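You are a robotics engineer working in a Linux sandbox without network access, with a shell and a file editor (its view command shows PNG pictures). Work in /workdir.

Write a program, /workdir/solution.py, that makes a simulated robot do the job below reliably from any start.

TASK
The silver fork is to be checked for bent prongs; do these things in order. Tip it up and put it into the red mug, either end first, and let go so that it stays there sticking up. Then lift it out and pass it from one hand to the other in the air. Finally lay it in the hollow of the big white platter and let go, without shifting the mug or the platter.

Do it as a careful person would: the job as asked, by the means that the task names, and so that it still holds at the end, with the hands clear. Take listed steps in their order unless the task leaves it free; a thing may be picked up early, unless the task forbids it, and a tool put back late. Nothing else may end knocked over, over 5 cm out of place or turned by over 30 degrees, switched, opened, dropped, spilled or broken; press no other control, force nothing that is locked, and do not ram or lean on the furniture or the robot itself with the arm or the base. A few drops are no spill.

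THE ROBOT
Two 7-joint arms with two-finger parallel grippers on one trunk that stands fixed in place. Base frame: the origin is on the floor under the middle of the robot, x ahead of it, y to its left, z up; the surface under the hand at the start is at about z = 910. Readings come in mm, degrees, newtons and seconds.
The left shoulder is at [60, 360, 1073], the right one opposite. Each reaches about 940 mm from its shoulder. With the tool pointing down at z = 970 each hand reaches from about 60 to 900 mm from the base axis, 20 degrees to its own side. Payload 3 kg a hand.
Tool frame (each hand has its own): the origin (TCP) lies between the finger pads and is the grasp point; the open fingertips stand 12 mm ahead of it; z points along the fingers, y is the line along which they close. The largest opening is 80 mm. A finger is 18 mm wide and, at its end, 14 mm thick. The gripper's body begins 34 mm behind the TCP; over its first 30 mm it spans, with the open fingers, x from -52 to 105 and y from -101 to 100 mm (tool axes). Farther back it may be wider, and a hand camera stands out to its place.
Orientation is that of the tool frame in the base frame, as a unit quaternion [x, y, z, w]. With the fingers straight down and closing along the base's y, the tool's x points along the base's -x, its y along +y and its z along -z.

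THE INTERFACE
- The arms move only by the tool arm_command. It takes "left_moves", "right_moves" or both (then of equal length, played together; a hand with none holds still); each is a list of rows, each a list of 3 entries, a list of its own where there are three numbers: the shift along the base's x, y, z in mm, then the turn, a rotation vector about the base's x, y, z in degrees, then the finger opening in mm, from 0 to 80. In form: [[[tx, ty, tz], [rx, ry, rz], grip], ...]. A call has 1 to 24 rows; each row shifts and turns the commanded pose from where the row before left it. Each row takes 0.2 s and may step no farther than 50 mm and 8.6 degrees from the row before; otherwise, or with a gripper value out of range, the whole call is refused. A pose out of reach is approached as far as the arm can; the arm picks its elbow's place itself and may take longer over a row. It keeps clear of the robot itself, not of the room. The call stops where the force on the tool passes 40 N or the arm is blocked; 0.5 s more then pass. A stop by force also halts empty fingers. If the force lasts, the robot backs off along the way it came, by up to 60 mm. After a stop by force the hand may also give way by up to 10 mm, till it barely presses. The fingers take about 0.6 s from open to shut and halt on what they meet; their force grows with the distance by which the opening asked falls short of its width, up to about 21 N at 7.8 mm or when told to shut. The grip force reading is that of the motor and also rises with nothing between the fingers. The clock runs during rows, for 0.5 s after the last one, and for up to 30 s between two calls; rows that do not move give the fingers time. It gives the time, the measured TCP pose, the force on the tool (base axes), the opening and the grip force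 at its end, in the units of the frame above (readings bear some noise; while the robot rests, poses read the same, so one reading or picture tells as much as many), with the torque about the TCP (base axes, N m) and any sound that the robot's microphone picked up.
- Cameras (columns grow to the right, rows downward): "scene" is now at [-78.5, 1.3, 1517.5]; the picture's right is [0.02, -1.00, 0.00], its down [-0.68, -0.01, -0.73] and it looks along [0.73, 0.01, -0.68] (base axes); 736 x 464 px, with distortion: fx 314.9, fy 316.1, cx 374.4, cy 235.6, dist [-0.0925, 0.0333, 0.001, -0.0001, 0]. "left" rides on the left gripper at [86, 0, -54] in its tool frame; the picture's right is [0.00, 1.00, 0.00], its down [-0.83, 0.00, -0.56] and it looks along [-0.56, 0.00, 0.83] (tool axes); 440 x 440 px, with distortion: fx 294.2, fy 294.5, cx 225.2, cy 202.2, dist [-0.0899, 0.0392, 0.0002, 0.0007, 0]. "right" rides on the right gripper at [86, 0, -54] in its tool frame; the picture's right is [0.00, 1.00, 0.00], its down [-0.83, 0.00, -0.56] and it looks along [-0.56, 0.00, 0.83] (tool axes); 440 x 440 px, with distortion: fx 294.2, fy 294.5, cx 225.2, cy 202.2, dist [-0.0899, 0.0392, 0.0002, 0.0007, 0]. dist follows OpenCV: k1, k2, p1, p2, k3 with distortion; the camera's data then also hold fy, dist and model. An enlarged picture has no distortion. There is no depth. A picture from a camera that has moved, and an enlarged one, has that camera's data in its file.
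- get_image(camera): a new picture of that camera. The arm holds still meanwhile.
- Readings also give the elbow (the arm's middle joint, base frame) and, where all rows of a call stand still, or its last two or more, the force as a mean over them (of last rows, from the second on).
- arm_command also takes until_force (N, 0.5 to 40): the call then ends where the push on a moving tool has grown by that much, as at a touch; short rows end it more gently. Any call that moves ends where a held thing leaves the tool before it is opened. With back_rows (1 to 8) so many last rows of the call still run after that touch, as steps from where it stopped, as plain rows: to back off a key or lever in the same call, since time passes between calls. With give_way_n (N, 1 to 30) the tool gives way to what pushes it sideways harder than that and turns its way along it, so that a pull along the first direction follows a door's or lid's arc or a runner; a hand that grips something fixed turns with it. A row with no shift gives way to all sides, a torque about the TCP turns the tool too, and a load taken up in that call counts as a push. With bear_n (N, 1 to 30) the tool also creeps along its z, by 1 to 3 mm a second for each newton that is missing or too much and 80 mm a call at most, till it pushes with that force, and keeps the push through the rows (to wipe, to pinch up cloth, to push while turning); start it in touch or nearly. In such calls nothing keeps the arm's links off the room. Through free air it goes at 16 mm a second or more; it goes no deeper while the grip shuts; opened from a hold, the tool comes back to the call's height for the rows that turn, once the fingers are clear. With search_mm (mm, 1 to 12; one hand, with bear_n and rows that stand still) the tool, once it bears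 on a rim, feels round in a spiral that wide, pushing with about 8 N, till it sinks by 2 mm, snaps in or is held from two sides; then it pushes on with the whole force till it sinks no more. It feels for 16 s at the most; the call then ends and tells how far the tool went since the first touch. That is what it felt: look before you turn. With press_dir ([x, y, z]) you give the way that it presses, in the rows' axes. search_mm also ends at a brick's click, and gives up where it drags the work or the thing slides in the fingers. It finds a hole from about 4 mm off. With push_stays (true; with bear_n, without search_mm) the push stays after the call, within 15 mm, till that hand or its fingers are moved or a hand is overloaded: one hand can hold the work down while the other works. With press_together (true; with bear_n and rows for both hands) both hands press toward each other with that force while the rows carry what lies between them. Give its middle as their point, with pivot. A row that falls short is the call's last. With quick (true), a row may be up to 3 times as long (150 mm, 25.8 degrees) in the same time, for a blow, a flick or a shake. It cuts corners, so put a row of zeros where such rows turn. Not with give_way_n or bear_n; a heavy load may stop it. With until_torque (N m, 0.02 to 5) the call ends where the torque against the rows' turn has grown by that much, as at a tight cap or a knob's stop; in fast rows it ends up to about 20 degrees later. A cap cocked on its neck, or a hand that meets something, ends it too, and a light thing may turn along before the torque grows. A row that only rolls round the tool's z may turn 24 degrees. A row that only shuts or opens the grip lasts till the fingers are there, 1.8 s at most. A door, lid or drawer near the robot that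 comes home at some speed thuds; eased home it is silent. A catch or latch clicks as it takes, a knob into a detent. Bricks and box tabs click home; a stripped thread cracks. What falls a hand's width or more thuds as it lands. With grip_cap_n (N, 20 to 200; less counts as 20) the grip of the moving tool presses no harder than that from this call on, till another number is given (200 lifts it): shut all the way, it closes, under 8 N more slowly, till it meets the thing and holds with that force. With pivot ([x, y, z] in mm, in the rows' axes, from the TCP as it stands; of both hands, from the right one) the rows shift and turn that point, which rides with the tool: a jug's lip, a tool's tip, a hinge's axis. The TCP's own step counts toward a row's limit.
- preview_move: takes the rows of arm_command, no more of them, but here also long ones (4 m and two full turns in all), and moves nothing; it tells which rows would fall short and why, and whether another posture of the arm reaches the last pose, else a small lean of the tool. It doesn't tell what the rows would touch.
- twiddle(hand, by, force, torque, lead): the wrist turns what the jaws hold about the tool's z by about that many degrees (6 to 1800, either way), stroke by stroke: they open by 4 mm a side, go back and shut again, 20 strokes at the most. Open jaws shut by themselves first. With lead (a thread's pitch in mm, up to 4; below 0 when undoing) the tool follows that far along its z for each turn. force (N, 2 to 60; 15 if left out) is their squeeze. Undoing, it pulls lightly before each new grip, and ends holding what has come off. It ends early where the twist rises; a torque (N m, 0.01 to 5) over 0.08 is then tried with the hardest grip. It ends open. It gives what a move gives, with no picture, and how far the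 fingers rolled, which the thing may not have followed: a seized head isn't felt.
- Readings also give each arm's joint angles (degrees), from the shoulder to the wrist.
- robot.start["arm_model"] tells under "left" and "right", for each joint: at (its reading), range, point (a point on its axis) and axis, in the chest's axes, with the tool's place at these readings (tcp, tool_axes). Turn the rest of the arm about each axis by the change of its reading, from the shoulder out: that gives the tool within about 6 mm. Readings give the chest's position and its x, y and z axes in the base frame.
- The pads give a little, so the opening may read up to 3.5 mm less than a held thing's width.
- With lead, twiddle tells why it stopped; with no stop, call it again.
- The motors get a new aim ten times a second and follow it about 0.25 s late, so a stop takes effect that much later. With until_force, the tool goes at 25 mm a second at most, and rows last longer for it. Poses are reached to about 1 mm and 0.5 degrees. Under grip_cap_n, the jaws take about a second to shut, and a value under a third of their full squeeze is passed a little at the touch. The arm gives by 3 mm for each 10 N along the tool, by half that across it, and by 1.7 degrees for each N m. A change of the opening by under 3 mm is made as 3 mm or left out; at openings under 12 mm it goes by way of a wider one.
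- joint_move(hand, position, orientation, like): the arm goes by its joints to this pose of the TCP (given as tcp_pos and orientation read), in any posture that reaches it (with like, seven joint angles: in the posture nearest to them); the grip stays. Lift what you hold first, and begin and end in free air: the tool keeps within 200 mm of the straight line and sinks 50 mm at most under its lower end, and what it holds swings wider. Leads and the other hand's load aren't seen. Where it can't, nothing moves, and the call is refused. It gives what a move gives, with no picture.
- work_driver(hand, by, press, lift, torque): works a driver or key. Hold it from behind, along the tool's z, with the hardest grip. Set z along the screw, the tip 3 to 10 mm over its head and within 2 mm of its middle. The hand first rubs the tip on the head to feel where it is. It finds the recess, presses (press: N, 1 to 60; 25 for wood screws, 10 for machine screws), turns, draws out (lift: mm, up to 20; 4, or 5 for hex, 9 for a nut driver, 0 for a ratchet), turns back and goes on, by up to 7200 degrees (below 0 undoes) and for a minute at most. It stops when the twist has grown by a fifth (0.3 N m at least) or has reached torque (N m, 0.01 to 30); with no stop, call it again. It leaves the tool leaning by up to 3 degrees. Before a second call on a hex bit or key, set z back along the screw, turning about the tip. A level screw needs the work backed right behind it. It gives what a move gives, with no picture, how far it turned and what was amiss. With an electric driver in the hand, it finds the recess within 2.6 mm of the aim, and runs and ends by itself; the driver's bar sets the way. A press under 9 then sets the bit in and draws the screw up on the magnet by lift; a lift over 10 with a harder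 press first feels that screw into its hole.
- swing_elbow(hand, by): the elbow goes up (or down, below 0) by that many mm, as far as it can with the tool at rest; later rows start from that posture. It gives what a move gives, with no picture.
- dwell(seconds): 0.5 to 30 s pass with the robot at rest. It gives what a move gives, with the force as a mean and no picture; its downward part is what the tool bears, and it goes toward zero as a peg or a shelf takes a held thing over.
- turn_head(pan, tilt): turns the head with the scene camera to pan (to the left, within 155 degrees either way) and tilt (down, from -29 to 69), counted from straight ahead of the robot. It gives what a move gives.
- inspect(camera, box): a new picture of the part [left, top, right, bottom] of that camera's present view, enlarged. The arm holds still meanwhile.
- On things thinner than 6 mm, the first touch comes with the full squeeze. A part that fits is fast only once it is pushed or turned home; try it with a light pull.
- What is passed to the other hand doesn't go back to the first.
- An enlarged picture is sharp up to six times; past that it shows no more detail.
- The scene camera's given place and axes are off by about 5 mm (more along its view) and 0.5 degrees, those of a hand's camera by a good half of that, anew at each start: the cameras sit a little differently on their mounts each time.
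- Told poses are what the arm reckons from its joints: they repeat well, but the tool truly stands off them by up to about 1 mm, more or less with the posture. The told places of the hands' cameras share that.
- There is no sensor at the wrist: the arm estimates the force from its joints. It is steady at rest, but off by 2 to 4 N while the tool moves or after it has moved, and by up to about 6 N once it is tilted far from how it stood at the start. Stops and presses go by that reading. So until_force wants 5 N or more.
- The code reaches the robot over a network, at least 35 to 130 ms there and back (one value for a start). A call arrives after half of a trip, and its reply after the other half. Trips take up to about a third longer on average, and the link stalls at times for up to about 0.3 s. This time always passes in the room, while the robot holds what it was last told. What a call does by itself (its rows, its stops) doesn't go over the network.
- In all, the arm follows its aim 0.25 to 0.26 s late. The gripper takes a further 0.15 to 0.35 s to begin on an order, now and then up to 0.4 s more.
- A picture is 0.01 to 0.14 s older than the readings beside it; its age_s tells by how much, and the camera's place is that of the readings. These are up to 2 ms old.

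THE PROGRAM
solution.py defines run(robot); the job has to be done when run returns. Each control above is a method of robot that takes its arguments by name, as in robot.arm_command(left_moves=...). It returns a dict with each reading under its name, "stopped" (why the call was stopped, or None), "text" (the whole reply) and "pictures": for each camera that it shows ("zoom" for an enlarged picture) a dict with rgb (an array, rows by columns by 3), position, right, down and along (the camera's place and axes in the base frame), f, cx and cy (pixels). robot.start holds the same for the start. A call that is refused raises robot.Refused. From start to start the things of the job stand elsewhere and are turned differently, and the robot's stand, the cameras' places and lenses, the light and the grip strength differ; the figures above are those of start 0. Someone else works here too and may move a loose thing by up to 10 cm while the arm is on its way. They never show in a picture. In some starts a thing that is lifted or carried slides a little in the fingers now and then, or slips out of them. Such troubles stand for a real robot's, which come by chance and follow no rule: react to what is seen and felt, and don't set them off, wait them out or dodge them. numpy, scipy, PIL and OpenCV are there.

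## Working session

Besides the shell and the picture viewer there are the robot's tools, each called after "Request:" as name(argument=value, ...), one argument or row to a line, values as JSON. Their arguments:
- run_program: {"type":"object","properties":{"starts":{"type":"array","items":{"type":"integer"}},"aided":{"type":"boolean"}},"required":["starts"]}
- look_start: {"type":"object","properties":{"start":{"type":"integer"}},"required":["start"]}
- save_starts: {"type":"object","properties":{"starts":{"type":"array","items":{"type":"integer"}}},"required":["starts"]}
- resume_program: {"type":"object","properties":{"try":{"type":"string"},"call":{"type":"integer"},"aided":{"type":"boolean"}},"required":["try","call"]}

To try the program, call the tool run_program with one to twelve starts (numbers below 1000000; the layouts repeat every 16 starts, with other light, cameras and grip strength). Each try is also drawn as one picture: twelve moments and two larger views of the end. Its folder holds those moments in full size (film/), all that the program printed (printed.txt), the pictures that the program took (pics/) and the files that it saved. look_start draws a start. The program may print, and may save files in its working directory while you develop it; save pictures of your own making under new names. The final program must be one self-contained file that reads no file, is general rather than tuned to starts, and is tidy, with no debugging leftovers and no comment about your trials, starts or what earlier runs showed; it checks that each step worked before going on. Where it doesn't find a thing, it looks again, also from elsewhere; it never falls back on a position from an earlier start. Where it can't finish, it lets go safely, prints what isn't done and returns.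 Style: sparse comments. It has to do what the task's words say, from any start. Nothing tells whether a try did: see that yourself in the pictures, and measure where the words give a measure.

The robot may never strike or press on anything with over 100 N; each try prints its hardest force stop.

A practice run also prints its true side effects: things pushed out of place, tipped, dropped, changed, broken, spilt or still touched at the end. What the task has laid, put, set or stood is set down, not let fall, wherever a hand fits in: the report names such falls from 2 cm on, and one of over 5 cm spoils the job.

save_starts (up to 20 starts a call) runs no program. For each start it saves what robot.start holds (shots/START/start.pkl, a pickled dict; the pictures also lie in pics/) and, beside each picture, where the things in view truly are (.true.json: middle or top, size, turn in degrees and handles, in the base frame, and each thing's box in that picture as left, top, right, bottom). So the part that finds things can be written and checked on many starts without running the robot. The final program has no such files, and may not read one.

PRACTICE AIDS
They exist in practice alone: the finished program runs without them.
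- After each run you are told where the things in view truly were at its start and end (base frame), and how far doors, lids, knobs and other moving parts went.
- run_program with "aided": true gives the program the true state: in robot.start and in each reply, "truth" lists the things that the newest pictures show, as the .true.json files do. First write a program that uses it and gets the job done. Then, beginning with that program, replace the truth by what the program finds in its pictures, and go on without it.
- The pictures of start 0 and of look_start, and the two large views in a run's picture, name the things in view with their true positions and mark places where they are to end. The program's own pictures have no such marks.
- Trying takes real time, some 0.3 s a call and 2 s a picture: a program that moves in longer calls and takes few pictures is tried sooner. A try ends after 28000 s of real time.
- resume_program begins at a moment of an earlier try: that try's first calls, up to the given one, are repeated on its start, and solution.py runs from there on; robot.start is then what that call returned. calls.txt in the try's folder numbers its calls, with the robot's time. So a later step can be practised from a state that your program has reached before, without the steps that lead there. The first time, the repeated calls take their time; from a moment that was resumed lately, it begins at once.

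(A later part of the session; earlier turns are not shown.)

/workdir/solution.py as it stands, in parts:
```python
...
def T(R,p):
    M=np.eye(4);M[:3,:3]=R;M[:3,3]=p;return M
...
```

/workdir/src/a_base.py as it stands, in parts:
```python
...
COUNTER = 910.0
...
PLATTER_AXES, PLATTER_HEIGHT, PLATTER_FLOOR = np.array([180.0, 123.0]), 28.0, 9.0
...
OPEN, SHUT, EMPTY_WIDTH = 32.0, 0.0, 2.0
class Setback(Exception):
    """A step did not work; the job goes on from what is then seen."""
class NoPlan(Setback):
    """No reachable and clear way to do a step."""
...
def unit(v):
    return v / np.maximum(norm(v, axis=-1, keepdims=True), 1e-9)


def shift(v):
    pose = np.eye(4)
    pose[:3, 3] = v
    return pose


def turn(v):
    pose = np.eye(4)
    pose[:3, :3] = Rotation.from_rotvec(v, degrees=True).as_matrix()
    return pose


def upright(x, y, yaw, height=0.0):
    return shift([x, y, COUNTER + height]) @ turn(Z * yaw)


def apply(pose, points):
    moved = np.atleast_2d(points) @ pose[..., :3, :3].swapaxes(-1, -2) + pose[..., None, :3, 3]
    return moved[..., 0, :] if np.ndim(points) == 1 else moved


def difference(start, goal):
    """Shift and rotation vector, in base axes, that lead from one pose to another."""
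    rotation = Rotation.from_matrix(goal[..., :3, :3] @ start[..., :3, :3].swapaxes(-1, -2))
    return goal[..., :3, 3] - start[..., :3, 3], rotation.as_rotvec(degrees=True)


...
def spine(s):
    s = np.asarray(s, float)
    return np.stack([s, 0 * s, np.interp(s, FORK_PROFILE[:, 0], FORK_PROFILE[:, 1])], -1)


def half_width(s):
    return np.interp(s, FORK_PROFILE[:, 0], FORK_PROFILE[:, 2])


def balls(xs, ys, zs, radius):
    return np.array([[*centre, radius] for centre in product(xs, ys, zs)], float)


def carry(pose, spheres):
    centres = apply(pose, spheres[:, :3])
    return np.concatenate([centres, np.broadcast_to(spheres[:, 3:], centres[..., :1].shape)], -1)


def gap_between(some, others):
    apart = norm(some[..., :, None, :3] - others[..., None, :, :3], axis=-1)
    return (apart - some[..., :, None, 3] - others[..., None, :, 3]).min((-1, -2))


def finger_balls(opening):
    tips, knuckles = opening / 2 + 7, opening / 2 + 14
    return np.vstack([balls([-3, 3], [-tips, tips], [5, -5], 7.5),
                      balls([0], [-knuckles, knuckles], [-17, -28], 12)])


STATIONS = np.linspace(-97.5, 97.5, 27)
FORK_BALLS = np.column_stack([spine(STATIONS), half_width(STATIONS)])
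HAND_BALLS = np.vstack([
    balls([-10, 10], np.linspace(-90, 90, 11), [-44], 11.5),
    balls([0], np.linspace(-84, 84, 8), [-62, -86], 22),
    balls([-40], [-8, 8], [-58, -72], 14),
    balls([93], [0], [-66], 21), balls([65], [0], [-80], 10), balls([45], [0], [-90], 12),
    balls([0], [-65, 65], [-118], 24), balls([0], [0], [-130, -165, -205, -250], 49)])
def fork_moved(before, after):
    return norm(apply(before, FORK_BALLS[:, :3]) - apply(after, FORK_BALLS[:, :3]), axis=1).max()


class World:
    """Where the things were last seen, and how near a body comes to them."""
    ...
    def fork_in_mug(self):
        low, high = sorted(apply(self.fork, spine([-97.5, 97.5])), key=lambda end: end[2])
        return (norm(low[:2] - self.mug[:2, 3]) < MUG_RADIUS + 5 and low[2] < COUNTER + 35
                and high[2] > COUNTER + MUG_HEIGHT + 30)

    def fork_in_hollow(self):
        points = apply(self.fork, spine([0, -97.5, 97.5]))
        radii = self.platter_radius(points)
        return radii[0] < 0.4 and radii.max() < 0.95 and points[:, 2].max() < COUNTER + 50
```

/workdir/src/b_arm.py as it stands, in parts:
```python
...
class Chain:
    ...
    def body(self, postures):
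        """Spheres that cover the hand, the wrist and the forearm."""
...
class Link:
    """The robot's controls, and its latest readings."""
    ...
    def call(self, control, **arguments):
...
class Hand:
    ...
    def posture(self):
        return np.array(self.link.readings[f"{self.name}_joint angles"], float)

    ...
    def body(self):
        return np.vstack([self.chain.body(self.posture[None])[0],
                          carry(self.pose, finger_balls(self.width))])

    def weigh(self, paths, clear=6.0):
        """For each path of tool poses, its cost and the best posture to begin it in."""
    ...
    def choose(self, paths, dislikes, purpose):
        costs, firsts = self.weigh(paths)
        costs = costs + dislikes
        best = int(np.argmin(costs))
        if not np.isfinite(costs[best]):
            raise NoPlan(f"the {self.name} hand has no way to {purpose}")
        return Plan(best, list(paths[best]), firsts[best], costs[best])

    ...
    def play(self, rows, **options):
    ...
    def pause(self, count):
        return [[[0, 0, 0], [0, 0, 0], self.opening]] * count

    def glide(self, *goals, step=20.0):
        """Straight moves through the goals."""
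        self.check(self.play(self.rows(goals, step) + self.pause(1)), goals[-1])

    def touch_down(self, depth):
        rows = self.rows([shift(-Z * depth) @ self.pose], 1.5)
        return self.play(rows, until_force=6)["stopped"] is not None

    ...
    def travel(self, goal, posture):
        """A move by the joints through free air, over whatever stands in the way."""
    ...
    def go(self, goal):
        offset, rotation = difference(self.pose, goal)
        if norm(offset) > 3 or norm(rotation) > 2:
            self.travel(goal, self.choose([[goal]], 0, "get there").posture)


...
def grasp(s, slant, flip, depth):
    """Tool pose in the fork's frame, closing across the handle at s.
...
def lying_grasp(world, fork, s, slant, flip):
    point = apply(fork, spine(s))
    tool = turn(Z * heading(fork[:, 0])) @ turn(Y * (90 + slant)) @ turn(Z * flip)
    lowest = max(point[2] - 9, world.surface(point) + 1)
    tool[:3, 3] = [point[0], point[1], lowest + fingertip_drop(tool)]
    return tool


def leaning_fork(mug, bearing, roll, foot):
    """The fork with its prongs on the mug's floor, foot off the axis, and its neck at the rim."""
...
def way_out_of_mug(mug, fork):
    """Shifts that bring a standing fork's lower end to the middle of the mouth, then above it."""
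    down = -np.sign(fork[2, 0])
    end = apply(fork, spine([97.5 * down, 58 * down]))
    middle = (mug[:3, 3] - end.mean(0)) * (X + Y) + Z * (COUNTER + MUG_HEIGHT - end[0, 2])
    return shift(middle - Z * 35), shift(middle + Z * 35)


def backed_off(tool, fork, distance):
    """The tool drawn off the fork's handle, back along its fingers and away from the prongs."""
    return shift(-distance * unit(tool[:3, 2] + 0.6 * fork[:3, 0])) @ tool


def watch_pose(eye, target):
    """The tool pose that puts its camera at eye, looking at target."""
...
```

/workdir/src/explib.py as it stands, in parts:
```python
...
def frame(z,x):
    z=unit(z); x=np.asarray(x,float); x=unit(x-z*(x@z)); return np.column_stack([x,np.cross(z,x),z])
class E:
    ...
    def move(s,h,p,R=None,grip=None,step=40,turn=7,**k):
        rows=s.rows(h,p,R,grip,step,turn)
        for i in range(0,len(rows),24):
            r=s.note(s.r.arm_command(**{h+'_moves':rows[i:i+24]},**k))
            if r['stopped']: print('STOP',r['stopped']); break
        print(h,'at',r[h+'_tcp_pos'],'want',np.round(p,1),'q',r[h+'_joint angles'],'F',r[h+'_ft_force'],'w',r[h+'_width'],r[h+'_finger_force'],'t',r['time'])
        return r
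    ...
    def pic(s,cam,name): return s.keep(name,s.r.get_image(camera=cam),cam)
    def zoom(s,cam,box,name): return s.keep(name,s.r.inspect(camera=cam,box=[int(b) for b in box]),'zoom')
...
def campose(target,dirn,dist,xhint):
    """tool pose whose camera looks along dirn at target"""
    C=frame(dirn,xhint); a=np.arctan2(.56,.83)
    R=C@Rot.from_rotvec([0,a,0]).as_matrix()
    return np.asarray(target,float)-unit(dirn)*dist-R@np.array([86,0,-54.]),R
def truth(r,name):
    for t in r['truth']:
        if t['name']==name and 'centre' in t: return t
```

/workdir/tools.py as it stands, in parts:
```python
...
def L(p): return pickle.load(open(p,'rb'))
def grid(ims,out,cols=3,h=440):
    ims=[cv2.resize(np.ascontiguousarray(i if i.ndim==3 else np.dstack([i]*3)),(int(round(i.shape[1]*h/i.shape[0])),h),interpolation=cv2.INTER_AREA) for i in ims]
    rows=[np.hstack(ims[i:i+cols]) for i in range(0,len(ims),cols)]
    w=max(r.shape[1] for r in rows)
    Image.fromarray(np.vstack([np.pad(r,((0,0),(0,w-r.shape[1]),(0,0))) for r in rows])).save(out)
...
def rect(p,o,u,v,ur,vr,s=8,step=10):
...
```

```bash
cd /workdir; cat > src/c_view.py <<'EOF'
# ---------------------------------------------------------------- pictures

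class View:
    """A camera's place and lens, with its picture."""

    def __init__(self, picture):
        self.rgb = picture["rgb"]
        self.pose = shift(picture["position"])
        self.pose[:3, :3] = np.column_stack([picture[axis] for axis in ("right", "down", "along")])
        self.focal = np.array([picture["f"], picture.get("fy", picture["f"])])
        self.centre = np.array([picture["cx"], picture["cy"]])
        self.distortion = picture.get("dist")
        self.size = np.array(self.rgb.shape[1::-1])
        self.blockers = np.zeros((0, 4))
        self.camera = None

    @property
    def eye(self):
        return self.pose[:3, 3]

    def project(self, points):
        local = (points - self.eye) @ self.pose[:3, :3]
        flat = local[..., :2] / np.maximum(local[..., 2:], 1e-3)
        if self.distortion is not None:
            k1, k2, p1, p2, k3 = self.distortion
            x, y = np.moveaxis(flat.clip(-3, 3), -1, 0)
            r = x * x + y * y
            scale = 1 + r * (k1 + r * (k2 + r * k3))
            flat = np.stack([x * scale + 2 * p1 * x * y + p2 * (r + 2 * x * x),
                             y * scale + 2 * p2 * x * y + p1 * (r + 2 * y * y)], -1)
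        return flat * self.focal + self.centre

    def frames(self, points):
        pixels = self.project(points)
        return ((pixels > 1) & (pixels < self.size - 2)).all(-1)

    def sees(self, points):
        rays, centres = points - self.eye, self.blockers[:, :3] - self.eye
        along = unit(rays) @ centres.T
        hidden = (((centres ** 2).sum(1) - along ** 2 < self.blockers[:, 3] ** 2)
                  & (along > self.blockers[:, 3]) & (along < norm(rays, axis=-1, keepdims=True)))
        return self.frames(points) & ~hidden.any(-1)


EOF
cat > src/d_aided.py <<'EOF'
class Eyes:
    def __init__(self, link, world, hands):
        self.link, self.world, self.hands = link, world, {h.name: h for h in hands}
        self.lenses = {name: View(p) for name, p in link.readings["pictures"].items()}
        self.mounts = {n: inv(h.pose) @ self.lenses[n].pose for n, h in self.hands.items()}

    def picture(self, name):
        self.lenses[name] = View(self.link.call("get_image", camera=name)["pictures"][name])

    def close_ups(self, points):
        for name, lens in self.lenses.items():
            if name in self.hands:
                lens.pose = self.hands[name].pose @ self.mounts[name]
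            lens.blockers = np.vstack([h.body() for h in self.hands.values()])
            seen = lens.sees(points)
            print('   sees', name, seen.mean().round(2))
            if seen.mean() > 0.2:
                around = points[seen][:, None] + np.vstack([np.eye(3), -np.eye(3)]) * 30
                pixels = lens.project(around.reshape(-1, 3)).clip(0, lens.size)
                self.link.call("inspect", camera=name, box=[int(v) for v in (*pixels.min(0), *pixels.max(0))])

    def update(self):
        w = self.world
        w.mug, w.platter, w.bottle, fork = true_poses(TRUTH)
        return fork

    def calibrate(self, hand):
        tag('calib')
        lens = self.lenses[hand.name]; lens.pose = hand.pose @ self.mounts[hand.name]
        pixels = lens.project(apply(hand.pose, balls([-15, 15], [-58, 58], [-15, 15], 0)[:, :3])).clip(0, lens.size)
        self.link.call("inspect", camera=hand.name, box=[int(v) for v in (*pixels.min(0), *pixels.max(0))])

    def survey(self, glance):
        tag('survey')
        self.link.call("turn_head", pan=0, tilt=36)
        for name in self.lenses: self.picture(name)
        for ys in ((-480, 100), (-150, 430)):
            pixels = self.lenses['scene'].project(balls([450, 1150], ys, [COUNTER, COUNTER + 100], 0)[:, :3]).clip(0, self.lenses['scene'].size)
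            self.link.call("inspect", camera='scene', box=[int(v) for v in (*pixels.min(0), *pixels.max(0))])
        fork = self.update()
        if all(h.held is None for h in self.hands.values()): self.world.fork = fork
        self.world.spots = balls(range(660, 800, 40), range(-250, 200, 50), [COUNTER], 0)[:, :3]

    def track_fork(self):
        holder = [h for h in self.hands.values() if h.held is not None]
        pose = holder[0].pose @ holder[0].held if holder else self.world.fork
        tag('fork', prior=pose, holder=holder[0].name if holder else None)
        pts = apply(pose, FORK_BALLS[:, :3])
        if not holder and self.world.fork_in_mug(): pts = pts[pts[:, 2] > COUNTER + 80]
        self.close_ups(pts)
        fork = self.update()
        print('   fork moved', fork_moved(pose, fork).round(1), 'in fork frame', (inv(pose) @ fork)[:3, 3].round(1), difference(np.eye(4), inv(pose) @ fork)[1].round(1))
        if holder:
            if fork_moved(pose, fork) > 3: holder[0].held = inv(holder[0].pose) @ fork
        else: self.world.fork = fork

    def track_mug(self):
        tag('mug', prior=self.world.mug)
        self.close_ups(apply(shift(self.world.mug[:3, 3]), balls([-40, 0, 40], [-40, 0, 40], [0, 45, 95], 0)[:, :3]))
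        self.update()

    def track_platter(self):
        tag('platter', prior=self.world.platter)
        a = np.linspace(0, 6.28, 30)
        self.close_ups(apply(self.world.platter, np.column_stack([180 * np.cos(a), 123 * np.sin(a), 28 + 0 * a])))
        self.update()


EOF
cat > src/e_job.py <<'EOF'
# ---------------------------------------------------------------- the job

class Job:
    def __init__(self, robot):
        self.link, self.world = Link(robot), World()
        self.hands = [Hand(self.link, self.world, name) for name in ("left", "right")]
        self.hands[0].other, self.hands[1].other = self.hands[::-1]
        self.eyes = Eyes(self.link, self.world, self.hands)
        self.stood = False
        self.taker = None  # the hand that the fork has been passed to
        self.done = False

    @property
    def holder(self):
        return next((hand for hand in self.hands if hand.held is not None), None)

    @property
    def giver(self):
        return max(self.hands, key=lambda hand: norm(hand.shoulder - self.world.platter[:3, 3]))

    def park(self, hand, glance=0):
        eye, target = WATCH_POSTS[glance]
        mirror = np.array([1, hand.side, 1])
        hand.go(watch_pose(eye * mirror + Z * COUNTER, target * mirror + Z * COUNTER))

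    def survey(self):
        for glance in range(len(WATCH_POSTS)):
            for hand in self.hands:
                self.park(hand, glance)
                if hand.held is None and hand.opening < 80:
                    hand.grip(80)
                self.eyes.calibrate(hand)
            self.eyes.survey(glance)
            return

    def approach(self, hand, path, options, look, purpose, stops=1):
        """Picks the best option and follows the first poses of its path, looking again at each."""
        plan = hand.choose([path(*option) for option in options], list(options.values()), purpose)
        option = list(options)[plan.index]
        print('PLAN', hand.name, purpose, option, round(plan.cost, 2), plan.posture.round())  #DBG
        hand.travel(plan.poses[0], plan.posture)
        poses = plan.poses
        for stop in range(stops):
            if stop:
                hand.glide(poses[stop])
            look()
            poses = path(*option)
            offset, rotation = difference(plan.poses[-1], poses[-1])
            if norm(offset) > 20 or norm(rotation) > 15:
                hand.glide(plan.poses[0])
                raise Changed(f"things moved while the {hand.name} hand went to {purpose}")
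        return poses

    def close_on_fork(self, hand, fork, retreat):
        hand.grip(SHUT)
        if not EMPTY_WIDTH < hand.width < 16:
            hand.grip(OPEN)
            hand.glide(retreat)
            raise Setback(f"the {hand.name} hand missed the fork")
        hand.held = inv(hand.pose) @ fork
        self.world.fork = None

    def let_go(self, hand):
        self.world.fork, hand.held = hand.pose @ hand.held, None
        hand.grip(OPEN)

    def pick_up(self, hand):
        def path(*option):
            tool = lying_grasp(self.world, self.world.fork, *option)
            return [shift(Z * height) @ tool for height in (110, 35, 0)]

        def look():
            self.eyes.track_fork()

        options = {(s, slant, flip): abs(s + 42) / 40 + (slant - 55) / 35
                   for s, slant, flip in product((-55, -42, -20), (55, 65, 75, 90, 110), (0, 180))}
        hand.grip(OPEN)
        above, _, down = self.approach(hand, path, options, look, "pick up the fork", stops=2)
        hand.glide(shift(Z * 4) @ down, step=10)
        if hand.touch_down(7):
            hand.glide(shift(Z) @ hand.pose)
        self.close_on_fork(hand, self.world.fork, above)
        hand.glide(above)
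        self.eyes.track_fork()

    def lift_options(self):
        return {(s, slant, flip): (-60 - s) / 100
                for (s, slant), flip in product(((-62, -60), (-62, -42), (-72, -20), (-74, 0),
                                                 (-72, 20), (-62, 42), (-62, 55)), (0, 180))}

    def lift_path(self, fork, *option):
        tool = fork @ grasp(*option, 2)
        return [shift(-tool[:3, 2] * 85) @ tool, shift(-tool[:3, 2] * 40) @ tool, tool,
                *(move @ tool for move in way_out_of_mug(self.world.mug, fork))]

    def stand_in_mug(self, hand):
        def path(*option):
            fork = leaning_fork(self.world.mug, *option)
            mouth, above = way_out_of_mug(self.world.mug, fork)
            tool = fork @ inv(hand.held)
            return [above @ tool, mouth @ tool, tool, backed_off(tool, fork, 70)]

        def look():
            self.eyes.track_fork()
            self.eyes.track_mug()

        stands = list(product(range(0, 360, 15), (0, 180), (24, 12, 0)))
        lifts = [self.lift_path(fork, *option) for fork in
                 (leaning_fork(self.world.mug, *stand) for stand in stands[::3])
                 for option in self.lift_options()]
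        lift_costs = self.giver.weigh(lifts)[0].reshape(len(stands[::3]), -1)
        lift_costs = (lift_costs + list(self.lift_options().values())).min(1).clip(0, 3).repeat(3)
        options = {stand: (24 - stand[2]) / 40 + cost for stand, cost in zip(stands, lift_costs)}
        above, mouth, down, away = self.approach(hand, path, options, look, "stand the fork in the mug")
        hand.glide(above, mouth)
        hand.glide(down, step=8)
        self.let_go(hand)
        hand.glide(away, step=10)
        self.link.call("dwell", seconds=3)
        self.eyes.track_fork()

    def lift_out(self, hand):
        def path(*option):
            return self.lift_path(self.world.fork, *option)

        hand.grip(OPEN)
        back, _, at, mouth, above = self.approach(hand, path, self.lift_options(), self.eyes.track_fork,
                                                  "lift the fork out", stops=2)
        hand.glide(at, step=10)
        self.close_on_fork(hand, self.world.fork, back)
        hand.glide(mouth, above, step=10)
        self.eyes.track_fork()

    def laying_path(self, fork, held):
        return [shift(Z * height) @ fork @ inv(held) for height in (80, 0)]

    def platter_options(self):
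        return {(along, yaw + half): abs(along) / 40 + abs(yaw) / 90
                for along, yaw, half in product((0, -20, 20, -40, 40), range(-75, 91, 15), (0, 180))}

    def in_platter(self, along, yaw):
        return self.world.platter @ shift([along, 0, PLATTER_FLOOR]) @ turn(Z * yaw)

    def hand_over(self, hand):
        taker = hand.other
        near = inv(hand.held)[0, 3]
        grips = [grasp(max(near + 45, -22), slant, flip, 4)
                 for slant, flip in product((90, 105, 115, 128), (0, 180))]
        lays = self.platter_options()
        lay_costs = taker.weigh([self.laying_path(self.in_platter(*lay), inv(grip))
                                 for grip in grips for lay in lays])[0].reshape(len(grips), -1)
        lay_costs = (lay_costs + list(lays.values())).min(1).clip(0, 5)
        giver_body = carry(inv(hand.held), np.vstack([HAND_BALLS, finger_balls(OPEN)]))
        gaps = np.array([min(gap_between(carry(grip @ shift(-Z * back), np.vstack([HAND_BALLS, finger_balls(OPEN)])), giver_body)
                             for back in (0, 40, 80)) for grip in grips])
        grip_costs = np.where(gaps > 10, lay_costs + 3 * np.exp(-gaps / 10), np.inf)
        print('GRIPS', gaps.round(), lay_costs.round(2))  #DBG
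        spots = self.world.spots
        spot_costs = (norm(spots[:, :2] - [600, -30 * taker.side], axis=1) / 400
                      + 2 * np.exp(-norm(spots[:, :2] - self.world.mug[:2, 3], axis=1) / 80))
        places = [(upright(*spots[i, :2], yaw * taker.side, 160) @ turn(Y * dip), spot_costs[i])
                  for i in np.argsort(spot_costs)[:5] for yaw in (50, 70, 90, 110) for dip in (-15, 0, 15, 30)]
        forks = np.array([fork for fork, _ in places])
        give_costs, postures = hand.weigh((forks @ inv(hand.held))[:, None])
        take_costs, _ = taker.weigh([[fork @ grip @ shift(-Z * 80), fork @ grip] for fork in forks for grip in grips])
        costs = (take_costs.reshape(len(forks), -1) + grip_costs
                 + (give_costs + [cost for _, cost in places])[:, None])
        place, grip = np.unravel_index(costs.argmin(), costs.shape)
        if not np.isfinite(costs.min()):
            raise NoPlan("there is no way to pass the fork")
        print('PASS', forks[place][:3, 3], forks[place][:3, 0].round(2), grip, costs.min().round(2), postures[place].round())  #DBG
        hand.travel(forks[place] @ inv(hand.held), postures[place])

        def path():
            tool = hand.pose @ hand.held @ grips[grip]
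            return [tool @ shift(-Z * back) for back in (80, 35, 0)]

        taker.grip(OPEN)
        back, _, at = self.approach(taker, path, {(): 0}, self.eyes.track_fork, "take the fork", stops=2)
        taker.glide(at, step=10)
        fork = hand.pose @ hand.held
        self.close_on_fork(taker, fork, back)
        hand.held = None
        hand.grip(OPEN)
        hand.glide(backed_off(hand.pose, fork, 100))
        taker.play(taker.pause(3))
        self.taker = taker
        self.eyes.track_fork()
        self.park(hand)

    def lay(self, hand, path, options, look, purpose):
        above, down = self.approach(hand, path, options, look, purpose)
        hand.glide(above, shift(Z * 15) @ down)
        hand.touch_down(22)
        self.let_go(hand)
        hand.glide(above)
        self.eyes.track_fork()

    def lay_in_platter(self, hand):
        def path(*option):
            return self.laying_path(self.in_platter(*option), hand.held)

        def look():
            self.eyes.track_fork()
            self.eyes.track_platter()

        self.lay(hand, path, self.platter_options(), look, "lay the fork in the platter")

    def step(self):
        hand = self.holder
        if hand is None:
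            if self.world.fork is None:
                self.survey()
            hand = self.taker or self.giver
            if self.world.fork_in_mug():
                self.stood = True
                self.lift_out(hand)
            elif self.taker and self.world.fork_in_hollow():
                self.park(hand)
                self.done = True
            else:
                self.pick_up(hand)
        elif not self.stood:
            self.stand_in_mug(hand)
        elif not self.taker:
            self.hand_over(hand)
        else:
            self.lay_in_platter(hand)


class Changed(Setback):
    pass


WATCH_POSTS = np.array([[[430, 370, 330], [760, -40, 0]]], float)


def run(robot):
    job = Job(robot)
    for _ in range(14):
        try:
            job.step()
        except Setback as setback:
            print(setback)
            if not isinstance(setback, Changed):
                job.world.fork = None
        if job.done:
            return
    print("not done")
EOF
cat > src/z_debug.py <<'EOF'


# ================================================================ development harness
import pickle as _pickle, time as _time, traceback as _tb
from scipy.optimize import least_squares as _lsq
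np.set_printoptions(suppress=True, linewidth=200)
TRUTH, LOG, TAG = {}, [], {}
def tag(name, **k):
    n = TAG.get('n', 0) + 1
    TAG.clear(); TAG.update(name=name, n=n, **k)
def true_fork(f):
    c = np.array(f['centre']); h = np.array(f['handles'][0])
    pts = np.vstack([spine(STATIONS) + s * Y * (half_width(STATIONS)[:, None] - 1.4) for s in (-1, 1)]) - Z * 11
    def res(e):
        R = Rotation.from_euler('ZYX', e, degrees=True).as_matrix(); z = pts @ R[2] + c[2]
        return np.r_[(R @ [-27.4, 0, -3.6] + c - h), (np.degrees(np.arccos(np.clip(R[2, 2], -1, 1))) - f['tilt']) * 1.5,
                     (e[0] - f['yaw']) * 1.5, z.min() - 1.4 - f['foot_top_z'][0], z.max() + 1.4 - f['foot_top_z'][1], np.sin(np.radians(e[2])) * 3]
    p = np.degrees(np.arcsin(np.clip((h - c)[2] / 27.6, -1, 1)))
    best = min((_lsq(res, [f['yaw'], p, r]) for r in (1, 179, 70, -70, 120, -120)), key=lambda s: s.cost)
    M = shift(c); M[:3, :3] = Rotation.from_euler('ZYX', best.x, degrees=True).as_matrix()
    return M @ shift(-Z * 11)
def true_poses(T):
    m, p, b = T.get('mug'), T.get('serving platter'), T.get('dish soap')
    return (m and upright(*m['centre'][:2], m['yaw']) @ shift(-X * 18.7), p and upright(*p['centre'][:2], p['yaw']),
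            b and upright(*b['centre'][:2], 0), T.get('fork') and true_fork(T['fork']))
class _Spy:
    def __init__(s, r):
        s.r, s.start, s.Refused, s.n, s.state = r, r.start, r.Refused, 0, {}
        s.note(r.start, 'start')
    def note(s, r, name):
        s.state.update({k: v for k, v in r.items() if k not in ('pictures', 'text', 'truth')})
        fresh = []
        for t in r.get('truth') or []:
            if 'centre' in t:
                o = TRUTH.get(t['name']); fresh.append(t['name'])
                if o and t['name'] != 'fork' and norm(np.subtract(o['centre'], t['centre'])) > 1.5:
                    print('   !! MOVED', t['name'], o['centre'], t['centre'], o.get('yaw'), t.get('yaw'), 'call', s.n, name)
                TRUTH[t['name']] = t
        for k, p in (r.get('pictures') or {}).items():
            q = dict(p); q['rgb'] = cv2.imencode('.png', p['rgb'])[1]
            LOG.append(dict(call=s.n, cam=s.cam if k == 'zoom' else k, zoom=k == 'zoom', pic=q, tag=dict(TAG), state=dict(s.state), truth=dict(TRUTH), fresh=fresh))
    def __getattr__(s, name):
        def f(**k):
            s.n += 1; s.cam = k.get('camera')
            try: r = getattr(s.r, name)(**k)
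            except s.Refused as e: print('  ', s.n, name, 'REFUSED', e); raise
            s.note(r, name)
            if name in ('arm_command', 'joint_move'):
                h = k.get('hand') or ('left' if 'left_moves' in k else 'right'); t = TRUTH.get('fork', {})
                extra = [l for l in r['text'].split('\n') if 'sound' in l or 'heard' in l]
                print('  ', s.n, name[:5], h, 't', r['time'], r[h + '_tcp_pos'], np.round(r[h + '_joint angles']).astype(int).tolist(), 'F', r[h + '_ft_force'], 'w', r[h + '_width'],
                      '| fork', t.get('centre'), t.get('yaw'), t.get('tilt'), (r['stopped'] or '')[:110], *extra)
            return r
        return f
_run = run
def run(robot):
    t = _time.process_time()
    try: _run(_Spy(robot))
    except Exception: print(_tb.format_exc())
    finally:
        _pickle.dump(LOG, open('log.pkl', 'wb')); print('cpu', round(_time.process_time() - t), 'pics', len(LOG)); print(' ' * 3000)
EOF
cat > build.sh <<'EOF'
#!/bin/bash
cd /workdir/src
case $1 in
 aided) cat a_base.py b_arm.py c_view.py d_aided.py e_job.py z_debug.py $2;;
 debug) cat a_base.py b_arm.py c_view.py d_eyes.py e_job.py z_debug.py $2;;
 final) cat a_base.py b_arm.py c_view.py d_eyes.py e_job.py | grep -v '#DBG';;
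esac > ../solution.py
python3 -m py_compile ../solution.py
EOF
chmod +x build.sh; ./build.sh aided
```

```text
(no output)
```

Request:
run_program(
  starts=[1],
  aided=true,
)

```text
start 1: the program ran to its end; ended at 147 s after 84 calls; force stops 0; side effects: fork is still touched; picture: runs/004_start1/film.png
truly, at the start (base frame, mm): fork middle [622.0, -107.0, 921.0], turned 104.0 degrees; mug top [824.0, -162.0, 917.0], turned 112.0 degrees; serving platter middle [964.0, 137.0, 924.0], turned -170.0 degrees; mug middle [817.0, -145.0, 957.0], turned 112.0 degrees; tea towel middle [878.0, -393.0, 913.0], its own corners [[711.0, -279.0, 911.0], [713.0, -284.0, 913.0], [720.0, -283.0, 914.0], [724.0, -283.0, 916.0]], 27% lying open
truly, at the end (base frame, mm): fork middle [663.0, -7.0, 1073.0], turned 110.0 degrees; mug top [824.0, -162.0, 917.0], turned 112.0 degrees; serving platter middle [964.0, 137.0, 924.0], turned -170.0 degrees; mug middle [817.0, -145.0, 957.0], turned 112.0 degrees; top sink unit drawer middle [824.0, -252.0, 786.0], slid to 0.0 (shut 0.0, open 475.0); tea towel middle [878.0, -393.0, 913.0], its own corners [[711.0, -279.0, 911.0], [713.0, -284.0, 913.0], [720.0, -283.0, 914.0], [724.0, -283.0, 916.0]], 27% lying open; dish soap middle [1095.0, -200.0, 1022.0], turned 0.0 degrees
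truly, parts that move: top sink unit drawer slides from 0 (shut) to 475 (open) mm: 0 at the start, 0 to 0 on the way, 0 at the end; second sink unit drawer slides from 0 (shut) to 475 (open) mm: 0 at the start, 0 to 0 on the way, 0 at the end
```

```bash
cd /workdir; grep -v sees runs/004_start1/printed.txt | cut -c1-200 | uniq | head -90
```

```text
   1 joint left t 2.5 [492.6, 291.2, 1225.0] [9, -32, -5, 133, 16, 63, -52] F [-0.5, 0.3, 0.6] w 80.1 | fork [622.0, -107.0, 921.0] 104.0 0 
   3 joint right t 5.1 [493.1, -291.6, 1225.4] [10, -32, -6, 133, 16, 63, -52] F [-0.5, 0.3, 0.0] w 80.1 | fork [622.0, -107.0, 921.0] 104.0 0 
   11 arm_c right t 9.0 [493.1, -291.8, 1225.5] [10, -32, -6, 133, 16, 63, -52] F [-0.3, 0.0, 0.6] w 31.5 | fork [622.0, -107.0, 921.0] 104.0 0 
PLAN right pick up the fork (-42, 55, 180) 0.17 [  8.  14.   4. 108.  38.  65.  69.]
   12 joint right t 11.5 [574.3, -222.0, 1148.6] [8, -9, 0, 120, 27, 65, 8] F [-0.7, -0.8, 0.1] w 31.5 | fork [622.0, -107.0, 921.0] 104.0 0 
   13 joint right t 13.7 [632.5, -147.9, 1035.8] [10, 14, 2, 108, 39, 66, 68] F [0.4, -2.5, -0.5] w 31.5 | fork [622.0, -107.0, 921.0] 104.0 0 
   fork moved 0.0 in fork frame [-0.  0. -0.] [-0.  0. -0.]
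   17 arm_c right t 15.6 [631.9, -148.3, 961.1] [10, 20, 2, 111, 41, 58, 62] F [-0.7, -0.4, 0.4] w 31.5 | fork [622.0, -107.0, 921.0] 104.0 0 
   fork moved 0.0 in fork frame [-0.  0. -0.] [-0.  0. -0.]
   21 arm_c right t 17.5 [632.0, -147.3, 929.7] [10, 23, 3, 112, 43, 55, 60] F [-1.3, -0.5, -0.8] w 31.5 | fork [622.0, -107.0, 921.0] 104.0 0 
   22 arm_c right t 19.3 [632.3, -147.4, 925.1] [10, 23, 3, 112, 43, 55, 60] F [-0.5, -0.5, 0.7] w 31.5 | fork [622.0, -107.0, 921.0] 104.0 0 stopped in row 5 (right hand): the force on the tool chang
   23 arm_c right t 20.3 [632.3, -147.6, 926.2] [10, 23, 3, 112, 43, 55, 60] F [-0.5, 0.3, 0.7] w 31.5 | fork [622.0, -107.0, 921.0] 104.0 0 
   24 arm_c right t 22.2 [632.3, -147.5, 926.2] [10, 23, 3, 112, 43, 55, 61] F [-0.5, -0.5, 0.0] w 8.4 | fork [622.0, -107.0, 921.0] 104.0 0 
   25 arm_c right t 24.2 [631.8, -147.6, 1035.6] [10, 14, 2, 108, 39, 65, 68] F [-1.0, -1.1, -1.3] w 8.4 | fork [621.0, -107.0, 1031.0] 104.0 0 
   fork moved 1.4 in fork frame [0.1 0.3 0.3] [ 0.1  0.6 -0.2]
PLAN right stand the fork in the mug (255, 0, 24) 0.59 [ -16.   34.   14.   85.   91.   79. -119.]
   29 joint right t 32.0 [688.7, -148.9, 1078.1] [0, 19, 7, 100, 56, 69, 8] F [-1.0, -1.5, 0.3] w 8.4 | fork [660.0, -118.0, 1074.0] 139.0 44 
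   30 joint right t 34.2 [749.5, -174.7, 1138.3] [-7, 25, 9, 91, 74, 74, -52] F [1.0, 0.8, 1.1] w 8.4 | fork [725.0, -149.0, 1115.0] 143.0 92 
   31 joint right t 36.4 [804.0, -237.0, 1212.3] [-15, 30, 14, 83, 91, 78, -113] F [0.8, 0.4, 2.2] w 8.4 | fork [812.0, -208.0, 1183.0] 75.0 128 
   32 joint right t 37.3 [803.6, -236.7, 1152.8] [-16, 34, 14, 85, 92, 78, -119] F [1.9, 0.8, 1.8] w 8.4 | fork [811.0, -207.0, 1124.0] 75.0 128 
   fork moved 0.5 in fork frame [-0.1 -0.5  0.1] [-0.2 -0.   0. ]
   38 arm_c right t 39.6 [804.6, -237.1, 1082.6] [-16, 39, 14, 86, 91, 79, -125] F [0.6, 0.5, 1.3] w 8.4 | fork [812.0, -208.0, 1053.0] 75.0 128 
   39 arm_c right t 41.8 [808.0, -218.3, 1033.5] [-14, 44, 14, 85, 92, 77, -129] F [-0.4, -0.4, 1.3] w 8.4 | fork [816.0, -189.0, 1004.0] 75.0 128 
   40 arm_c right t 43.6 [808.0, -218.3, 1033.5] [-14, 44, 14, 85, 92, 77, -129] F [-0.6, -0.1, 1.3] w 32.3 | fork [817.0, -190.0, 996.0] 76.0 132 
   41 arm_c right t 45.7 [792.5, -282.6, 1054.0] [-19, 40, 12, 88, 90, 83, -127] F [-0.5, 1.9, 1.2] w 32.3 | fork [817.0, -190.0, 996.0] 76.0 132 
   fork moved 13.3 in fork frame [5.2 1.  4.7] [-1.   4.2 -0.7]
   46 arm_c right t 51.0 [792.5, -282.5, 1053.9] [-19, 40, 12, 88, 90, 83, -127] F [-0.6, 1.3, 1.3] w 32.3 | fork [817.0, -190.0, 996.0] 76.0 132 
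PLAN right lift the fork out (-62, 42, 180) 0.19 [ -19.   38.   10.   87.   82.   81. -124.]
   47 joint right t 52.5 [787.2, -309.3, 1054.2] [-18, 38, 9, 87, 82, 81, -124] F [-0.2, 1.2, 1.1] w 32.3 | fork [817.0, -190.0, 996.0] 76.0 132 
   fork moved 0.0 in fork frame [ 0. -0.  0.] [-0. -0. -0.]
   51 arm_c right t 54.2 [798.3, -265.1, 1049.1] [-16, 39, 11, 86, 83, 77, -124] F [1.0, -0.3, 1.6] w 32.3 | fork [817.0, -190.0, 996.0] 76.0 132 
   fork moved 0.0 in fork frame [ 0. -0.  0.] [-0. -0. -0.]
   55 arm_c right t 56.1 [808.6, -226.6, 1044.9] [-13, 41, 12, 84, 84, 74, -123] F [-0.1, -0.4, 2.2] w 32.3 | fork [817.0, -190.0, 996.0] 76.0 132 
   56 arm_c right t 57.9 [808.6, -226.7, 1045.0] [-13, 41, 12, 84, 84, 74, -123] F [-0.1, -0.5, 2.2] w 9.9 | fork [817.0, -190.0, 996.0] 76.0 132 
   57 arm_c right t 61.5 [802.2, -249.3, 1168.9] [-15, 31, 12, 83, 82, 76, -113] F [-0.7, 1.3, 1.4] w 9.9 | fork [811.0, -212.0, 1120.0] 76.0 132 
   fork moved 1.1 in fork frame [ 0.3  0.  -0.7] [ 0.3  0.2 -0.2]
GRIPS [-30. -30. -24. -15. -24.   1. -38.  16.] [5. 5. 5. 5. 5. 5. 5. 5.]
PASS [ 660.    0. 1070.] [-0.33  0.91  0.26] 7 6.14 [ 6. 32.  7. 86. 59. 83. 63.]
   61 joint right t 69.6 [767.7, -174.5, 1153.4] [-9, 31, 12, 83, 74, 79, -52] F [-0.7, -0.3, 0.6] w 9.9 | fork [732.0, -136.0, 1122.0] 128.0 104 
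   62 joint right t 71.8 [726.4, -110.3, 1136.4] [-2, 30, 10, 83, 66, 82, 8] F [-0.4, -1.2, 0.5] w 9.9 | fork [680.0, -69.0, 1142.0] 134.0 56 
   63 joint right t 74.0 [680.5, -57.1, 1120.3] [6, 29, 7, 82, 58, 86, 68] F [0.1, -2.2, -0.3] w 9.9 | fork [660.0, -2.0, 1140.0] 110.0 15 
   64 joint right t 74.9 [680.4, -57.2, 1060.4] [6, 32, 7, 86, 59, 83, 63] F [-0.9, -1.0, 0.2] w 9.9 | fork [660.0, -2.0, 1081.0] 110.0 15 
   65 arm_c left t 77.2 [493.0, 291.4, 1225.2] [9, -32, -5, 133, 16, 63, -52] F [-0.7, 1.0, -0.9] w 31.7 | fork [660.0, -2.0, 1081.0] 110.0 15 
PLAN left take the fork () 0.05 [ 29.  14.  -2.  94.  19.  57. -51.]
   66 joint left t 79.5 [655.6, 10.3, 1153.1] [27, 14, 0, 94, 18, 56, -51] F [-1.0, 1.3, 0.4] w 31.7 | fork [660.0, -3.0, 1081.0] 110.0 15 
   fork moved 1.3 in fork frame [ 1.1  0.4 -0.4] [-0.   0.  -0.1]
   70 arm_c left t 81.2 [662.0, -5.2, 1111.5] [28, 17, 1, 95, 19, 52, -51] F [-0.2, 0.9, 0.2] w 31.7 | fork [660.0, -3.0, 1081.0] 110.0 15 
   fork moved 1.0 in fork frame [0.1 0.8 0. ] [-0.  -0.2 -0.1]
   74 arm_c left t 83.2 [666.9, -14.7, 1082.7] [28, 20, 1, 95, 19, 49, -51] F [-5.0, 11.1, 3.6] w 31.7 | fork [663.0, -7.0, 1074.0] 110.0 10 
the left hand fell short: None
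GRIPS [-30. -30. -24. -15. -24.   1. -38.  16.] [5. 5. 5. 5. 5. 5. 5. 5.]
PASS [ 660.    0. 1070.] [-0.33  0.91  0.26] 7 6.0 [ 6. 32.  7. 86. 59. 83. 63.]
   75 joint right t 89.8 [683.0, -63.7, 1058.5] [6, 32, 7, 86, 58, 83, 63] F [3.7, -11.3, -4.9] w 9.9 | fork [663.0, -7.0, 1074.0] 110.0 10 
the right hand fell short: None
GRIPS [-30. -30. -24. -15. -24.   1. -38.  16.] [5. 5. 5. 5. 5. 5. 5. 5.]
PASS [ 660.    0. 1070.] [-0.33  0.91  0.26] 7 6.0 [ 6. 32.  7. 86. 59. 83. 63.]
   76 joint right t 96.5 [683.0, -63.7, 1058.5] [6, 32, 7, 86, 58, 83, 63] F [3.9, -11.4, -4.9] w 9.9 | fork [663.0, -7.0, 1074.0] 110.0 10 
the right hand fell short: None
GRIPS [-30. -30. -24. -15. -24.   1. -38.  16.] [5. 5. 5. 5. 5. 5. 5. 5.]
PASS [ 660.    0. 1070.] [-0.33  0.91  0.26] 7 6.0 [ 6. 32.  7. 86. 59. 83. 63.]
   77 joint right t 102.5 [683.0, -63.7, 1058.6] [6, 32, 7, 86, 58, 83, 63] F [3.7, -11.4, -4.7] w 9.9 | fork [663.0, -7.0, 1074.0] 110.0 10 
the right hand fell short: None
GRIPS [-30. -30. -24. -15. -24.   1. -38.  16.] [5. 5. 5. 5. 5. 5. 5. 5.]
PASS [ 660.    0. 1070.] [-0.33  0.91  0.26] 7 6.0 [ 6. 32.  7. 86. 59. 82. 63.]
   78 joint right t 108.7 [683.0, -63.7, 1058.6] [6, 32, 7, 86, 58, 83, 63] F [3.7, -11.3, -4.7] w 9.9 | fork [663.0, -7.0, 1074.0] 110.0 10 
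the right hand fell short: None
GRIPS [-30. -30. -24. -15. -24.   1. -38.  16.] [5. 5. 5. 5. 5. 5. 5. 5.]
PASS [ 660.    0. 1070.] [-0.33  0.91  0.26] 7 6.0 [ 6. 32.  7. 86. 59. 82. 63.]
   79 joint right t 115.1 [683.0, -63.7, 1058.6] [6, 32, 7, 86, 58, 83, 63] F [3.7, -11.5, -4.6] w 9.9 | fork [663.0, -7.0, 1074.0] 110.0 10 
the right hand fell short: None
GRIPS [-30. -30. -24. -15. -24.   1. -38.  16.] [5. 5. 5. 5. 5. 5. 5. 5.]
PASS [ 660.    0. 1070.] [-0.33  0.91  0.26] 7 6.0 [ 6. 32.  7. 86. 59. 82. 63.]
   80 joint right t 121.5 [683.0, -63.7, 1058.7] [6, 32, 7, 86, 58, 83, 63] F [3.7, -11.4, -4.5] w 9.9 | fork [663.0, -7.0, 1074.0] 110.0 10 
the right hand fell short: None
GRIPS [-30. -30. -24. -15. -24.   1. -38.  16.] [5. 5. 5. 5. 5. 5. 5. 5.]
PASS [ 660.    0. 1070.] [-0.33  0.91  0.26] 7 6.0 [ 6. 32.  7. 86. 59. 82. 63.]
   81 joint right t 128.0 [683.0, -63.7, 1058.7] [6, 32, 7, 86, 58, 83, 63] F [3.9, -11.4, -4.6] w 9.9 | fork [663.0, -7.0, 1074.0] 110.0 10 
the right hand fell short: None
GRIPS [-30. -30. -24. -15. -24.   1. -38.  16.] [5. 5. 5. 5. 5. 5. 5. 5.]
PASS [ 660.    0. 1070.] [-0.33  0.91  0.26] 7 6.0 [ 6. 32.  7. 86. 59. 82. 63.]
   82 joint right t 134.6 [682.9, -63.7, 1058.7] [6, 32, 7, 86, 58, 83, 63] F [3.9, -11.5, -4.6] w 9.9 | fork [663.0, -7.0, 1074.0] 110.0 10 
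the right hand fell short: None
GRIPS [-30. -30. -24. -15. -24.   1. -38.  16.] [5. 5. 5. 5. 5. 5. 5. 5.]
PASS [ 660.    0. 1070.] [-0.33  0.91  0.26] 7 6.0 [ 6. 32.  7. 86. 59. 82. 63.]
   83 joint right t 141.3 [682.9, -63.7, 1058.7] [6, 32, 7, 86, 58, 83, 63] F [3.6, -11.2, -4.4] w 9.9 | fork [663.0, -7.0, 1073.0] 110.0 10 
the right hand fell short: None
GRIPS [-30. -30. -24. -15. -24.   1. -38.  16.] [5. 5. 5. 5. 5. 5. 5. 5.]
PASS [ 660.    0. 1070.] [-0.33  0.91  0.26] 7 6.0 [ 6. 32.  7. 86. 59. 82. 63.]
   84 joint right t 147.4 [682.9, -63.7, 1058.7] [6, 32, 7, 86, 58, 83, 63] F [3.5, -11.4, -4.5] w 9.9 | fork [663.0, -7.0, 1073.0] 110.0 9 
the right hand fell short: None
```

```bash
cd /workdir; grep -ho '"name": "serving platter", "top[^}]*' shots/*/pics/*.true.json | head -2; cat src/explib.py - > solution.py <<'EOF'
import time
def run(robot):
    e=E(robot)
    c=np.array(truth(robot.start,'serving platter')['centre']); print(c)
    a=np.radians(truth(robot.start,'serving platter')['yaw']); u=np.array([np.cos(a),np.sin(a),0]); v=np.array([-u[1],u[0],0])
    e.move('left',[c[0],c[1],1000],frame([0,0,-1],-u),grip=0)
    for du,dv in [(0,0),(-60,0),(-85,0),(-105,0),(-125,0),(-145,0),(0,-45),(0,-60),(0,-75),(0,-90)]:
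        p=c+u*du+v*dv; t=time.time()
        e.move('left',[p[0],p[1],955]); t1=time.time()
        r=e.move('left',[p[0],p[1],925],step=1.3,until_force=5)
        print('PROBE',du,dv,r['left_tcp_pos'][2]-12-910,t1-t,time.time()-t1)
        e.move('left',[p[0],p[1],955])
    e.move('left',[500,300,1200])
    p,R=campose(c,[0,0.5,-1],330,[0,-1,0]); e.move('right',p,R); t=time.time(); e.pic('right','plat'); print('PROBE pic',time.time()-t)
    m=np.array(truth(robot.start,'mug')['centre']);a=np.radians(truth(robot.start,'mug')['yaw']); v=np.array([-np.sin(a),np.cos(a),0])
    p,R=campose(m,v+[0,0,-.3],260,[0,0,-1]); e.move('right',p+[0,0,80],R);e.move('right',p,R); P=e.pic('right','mug'); t=time.time(); e.zoom('right',[130,110,320,300],'mugz'); print('PROBE zoom',time.time()-t)
    print(' '*3000)
EOF
```

```text
(no output)
```

Request:
run_program(
  starts=[7],
  aided=true,
)

```text
start 7: the program ran to its end; ended at 80 s after 39 calls; force stops 0; side effects: none; picture: runs/005_start7/film.png
truly, at the start (base frame, mm): fork middle [633.0, -89.0, 921.0], turned -165.0 degrees; mug top [814.0, -161.0, 917.0], turned -113.0 degrees; serving platter middle [710.0, 181.0, 924.0], turned 3.0 degrees; mug middle [807.0, -177.0, 957.0], turned -113.0 degrees
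truly, at the end (base frame, mm): fork middle [633.0, -89.0, 921.0], turned -165.0 degrees; mug top [814.0, -161.0, 917.0], turned -113.0 degrees; serving platter middle [710.0, 181.0, 924.0], turned 3.0 degrees; mug middle [807.0, -177.0, 957.0], turned -113.0 degrees; top sink unit drawer middle [774.0, -252.0, 786.0], slid to 0.0 (shut 0.0, open 475.0); dish soap middle [988.0, -200.0, 1022.0], turned 0.0 degrees; tea towel middle [828.0, -393.0, 913.0], its own corners [[661.0, -279.0, 911.0], [663.0, -284.0, 913.0], [670.0, -283.0, 914.0], [674.0, -283.0, 916.0]], 27% lying open; second sink unit drawer middle [774.0, -252.0, 641.0], slid to 0.0 (shut 0.0, open 475.0)
truly, parts that move: top sink unit drawer slides from 0 (shut) to 475 (open) mm: 0 at the start, 0 to 0 on the way, 0 at the end; second sink unit drawer slides from 0 (shut) to 475 (open) mm: 0 at the start, 0 to 0 on the way, 0 at the end
```

```bash
cd /workdir; grep PROBE runs/005_start7/printed.txt; python3 -c "
from tools import *
p=L('runs/005_start7/mugz.pkl');a=np.radians(-113)
q=L('runs/005_start7/plat.pkl');b=np.radians(3)
grid([rect(p,[814,-161,910],[np.cos(a),np.sin(a),0],[0,0,1],(-50,90),(-20,120),4),rect(q,[710,181,938],[np.cos(b),np.sin(b),0],[-np.sin(b),np.cos(b),0],(-200,200),(-140,140),2,20)],'tmp/a.png',2,500)"
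```

```text
PROBE 0 0 6.5 1.0318312644958496 6.585026502609253
PROBE -60 0 6.5 1.0159566402435303 5.142516136169434
PROBE -85 0 6.5 1.355921983718872 4.94460916519165
PROBE -105 0 6.5 1.0206923484802246 5.055603504180908
PROBE -125 0 14.200000000000045 0.8012645244598389 3.3220162391662598
PROBE -145 0 19.700000000000045 0.822404146194458 2.449162721633911
PROBE 0 -45 6.7000000000000455 1.7955350875854492 3.7974634170532227
PROBE 0 -60 6.399999999999977 0.9798822402954102 7.737823963165283
PROBE 0 -75 12.600000000000023 1.4206178188323975 5.296271562576294
PROBE 0 -90 18.0 1.5200316905975342 5.9578330516815186
PROBE pic 1.5070624351501465
PROBE zoom 0.7496445178985596
```

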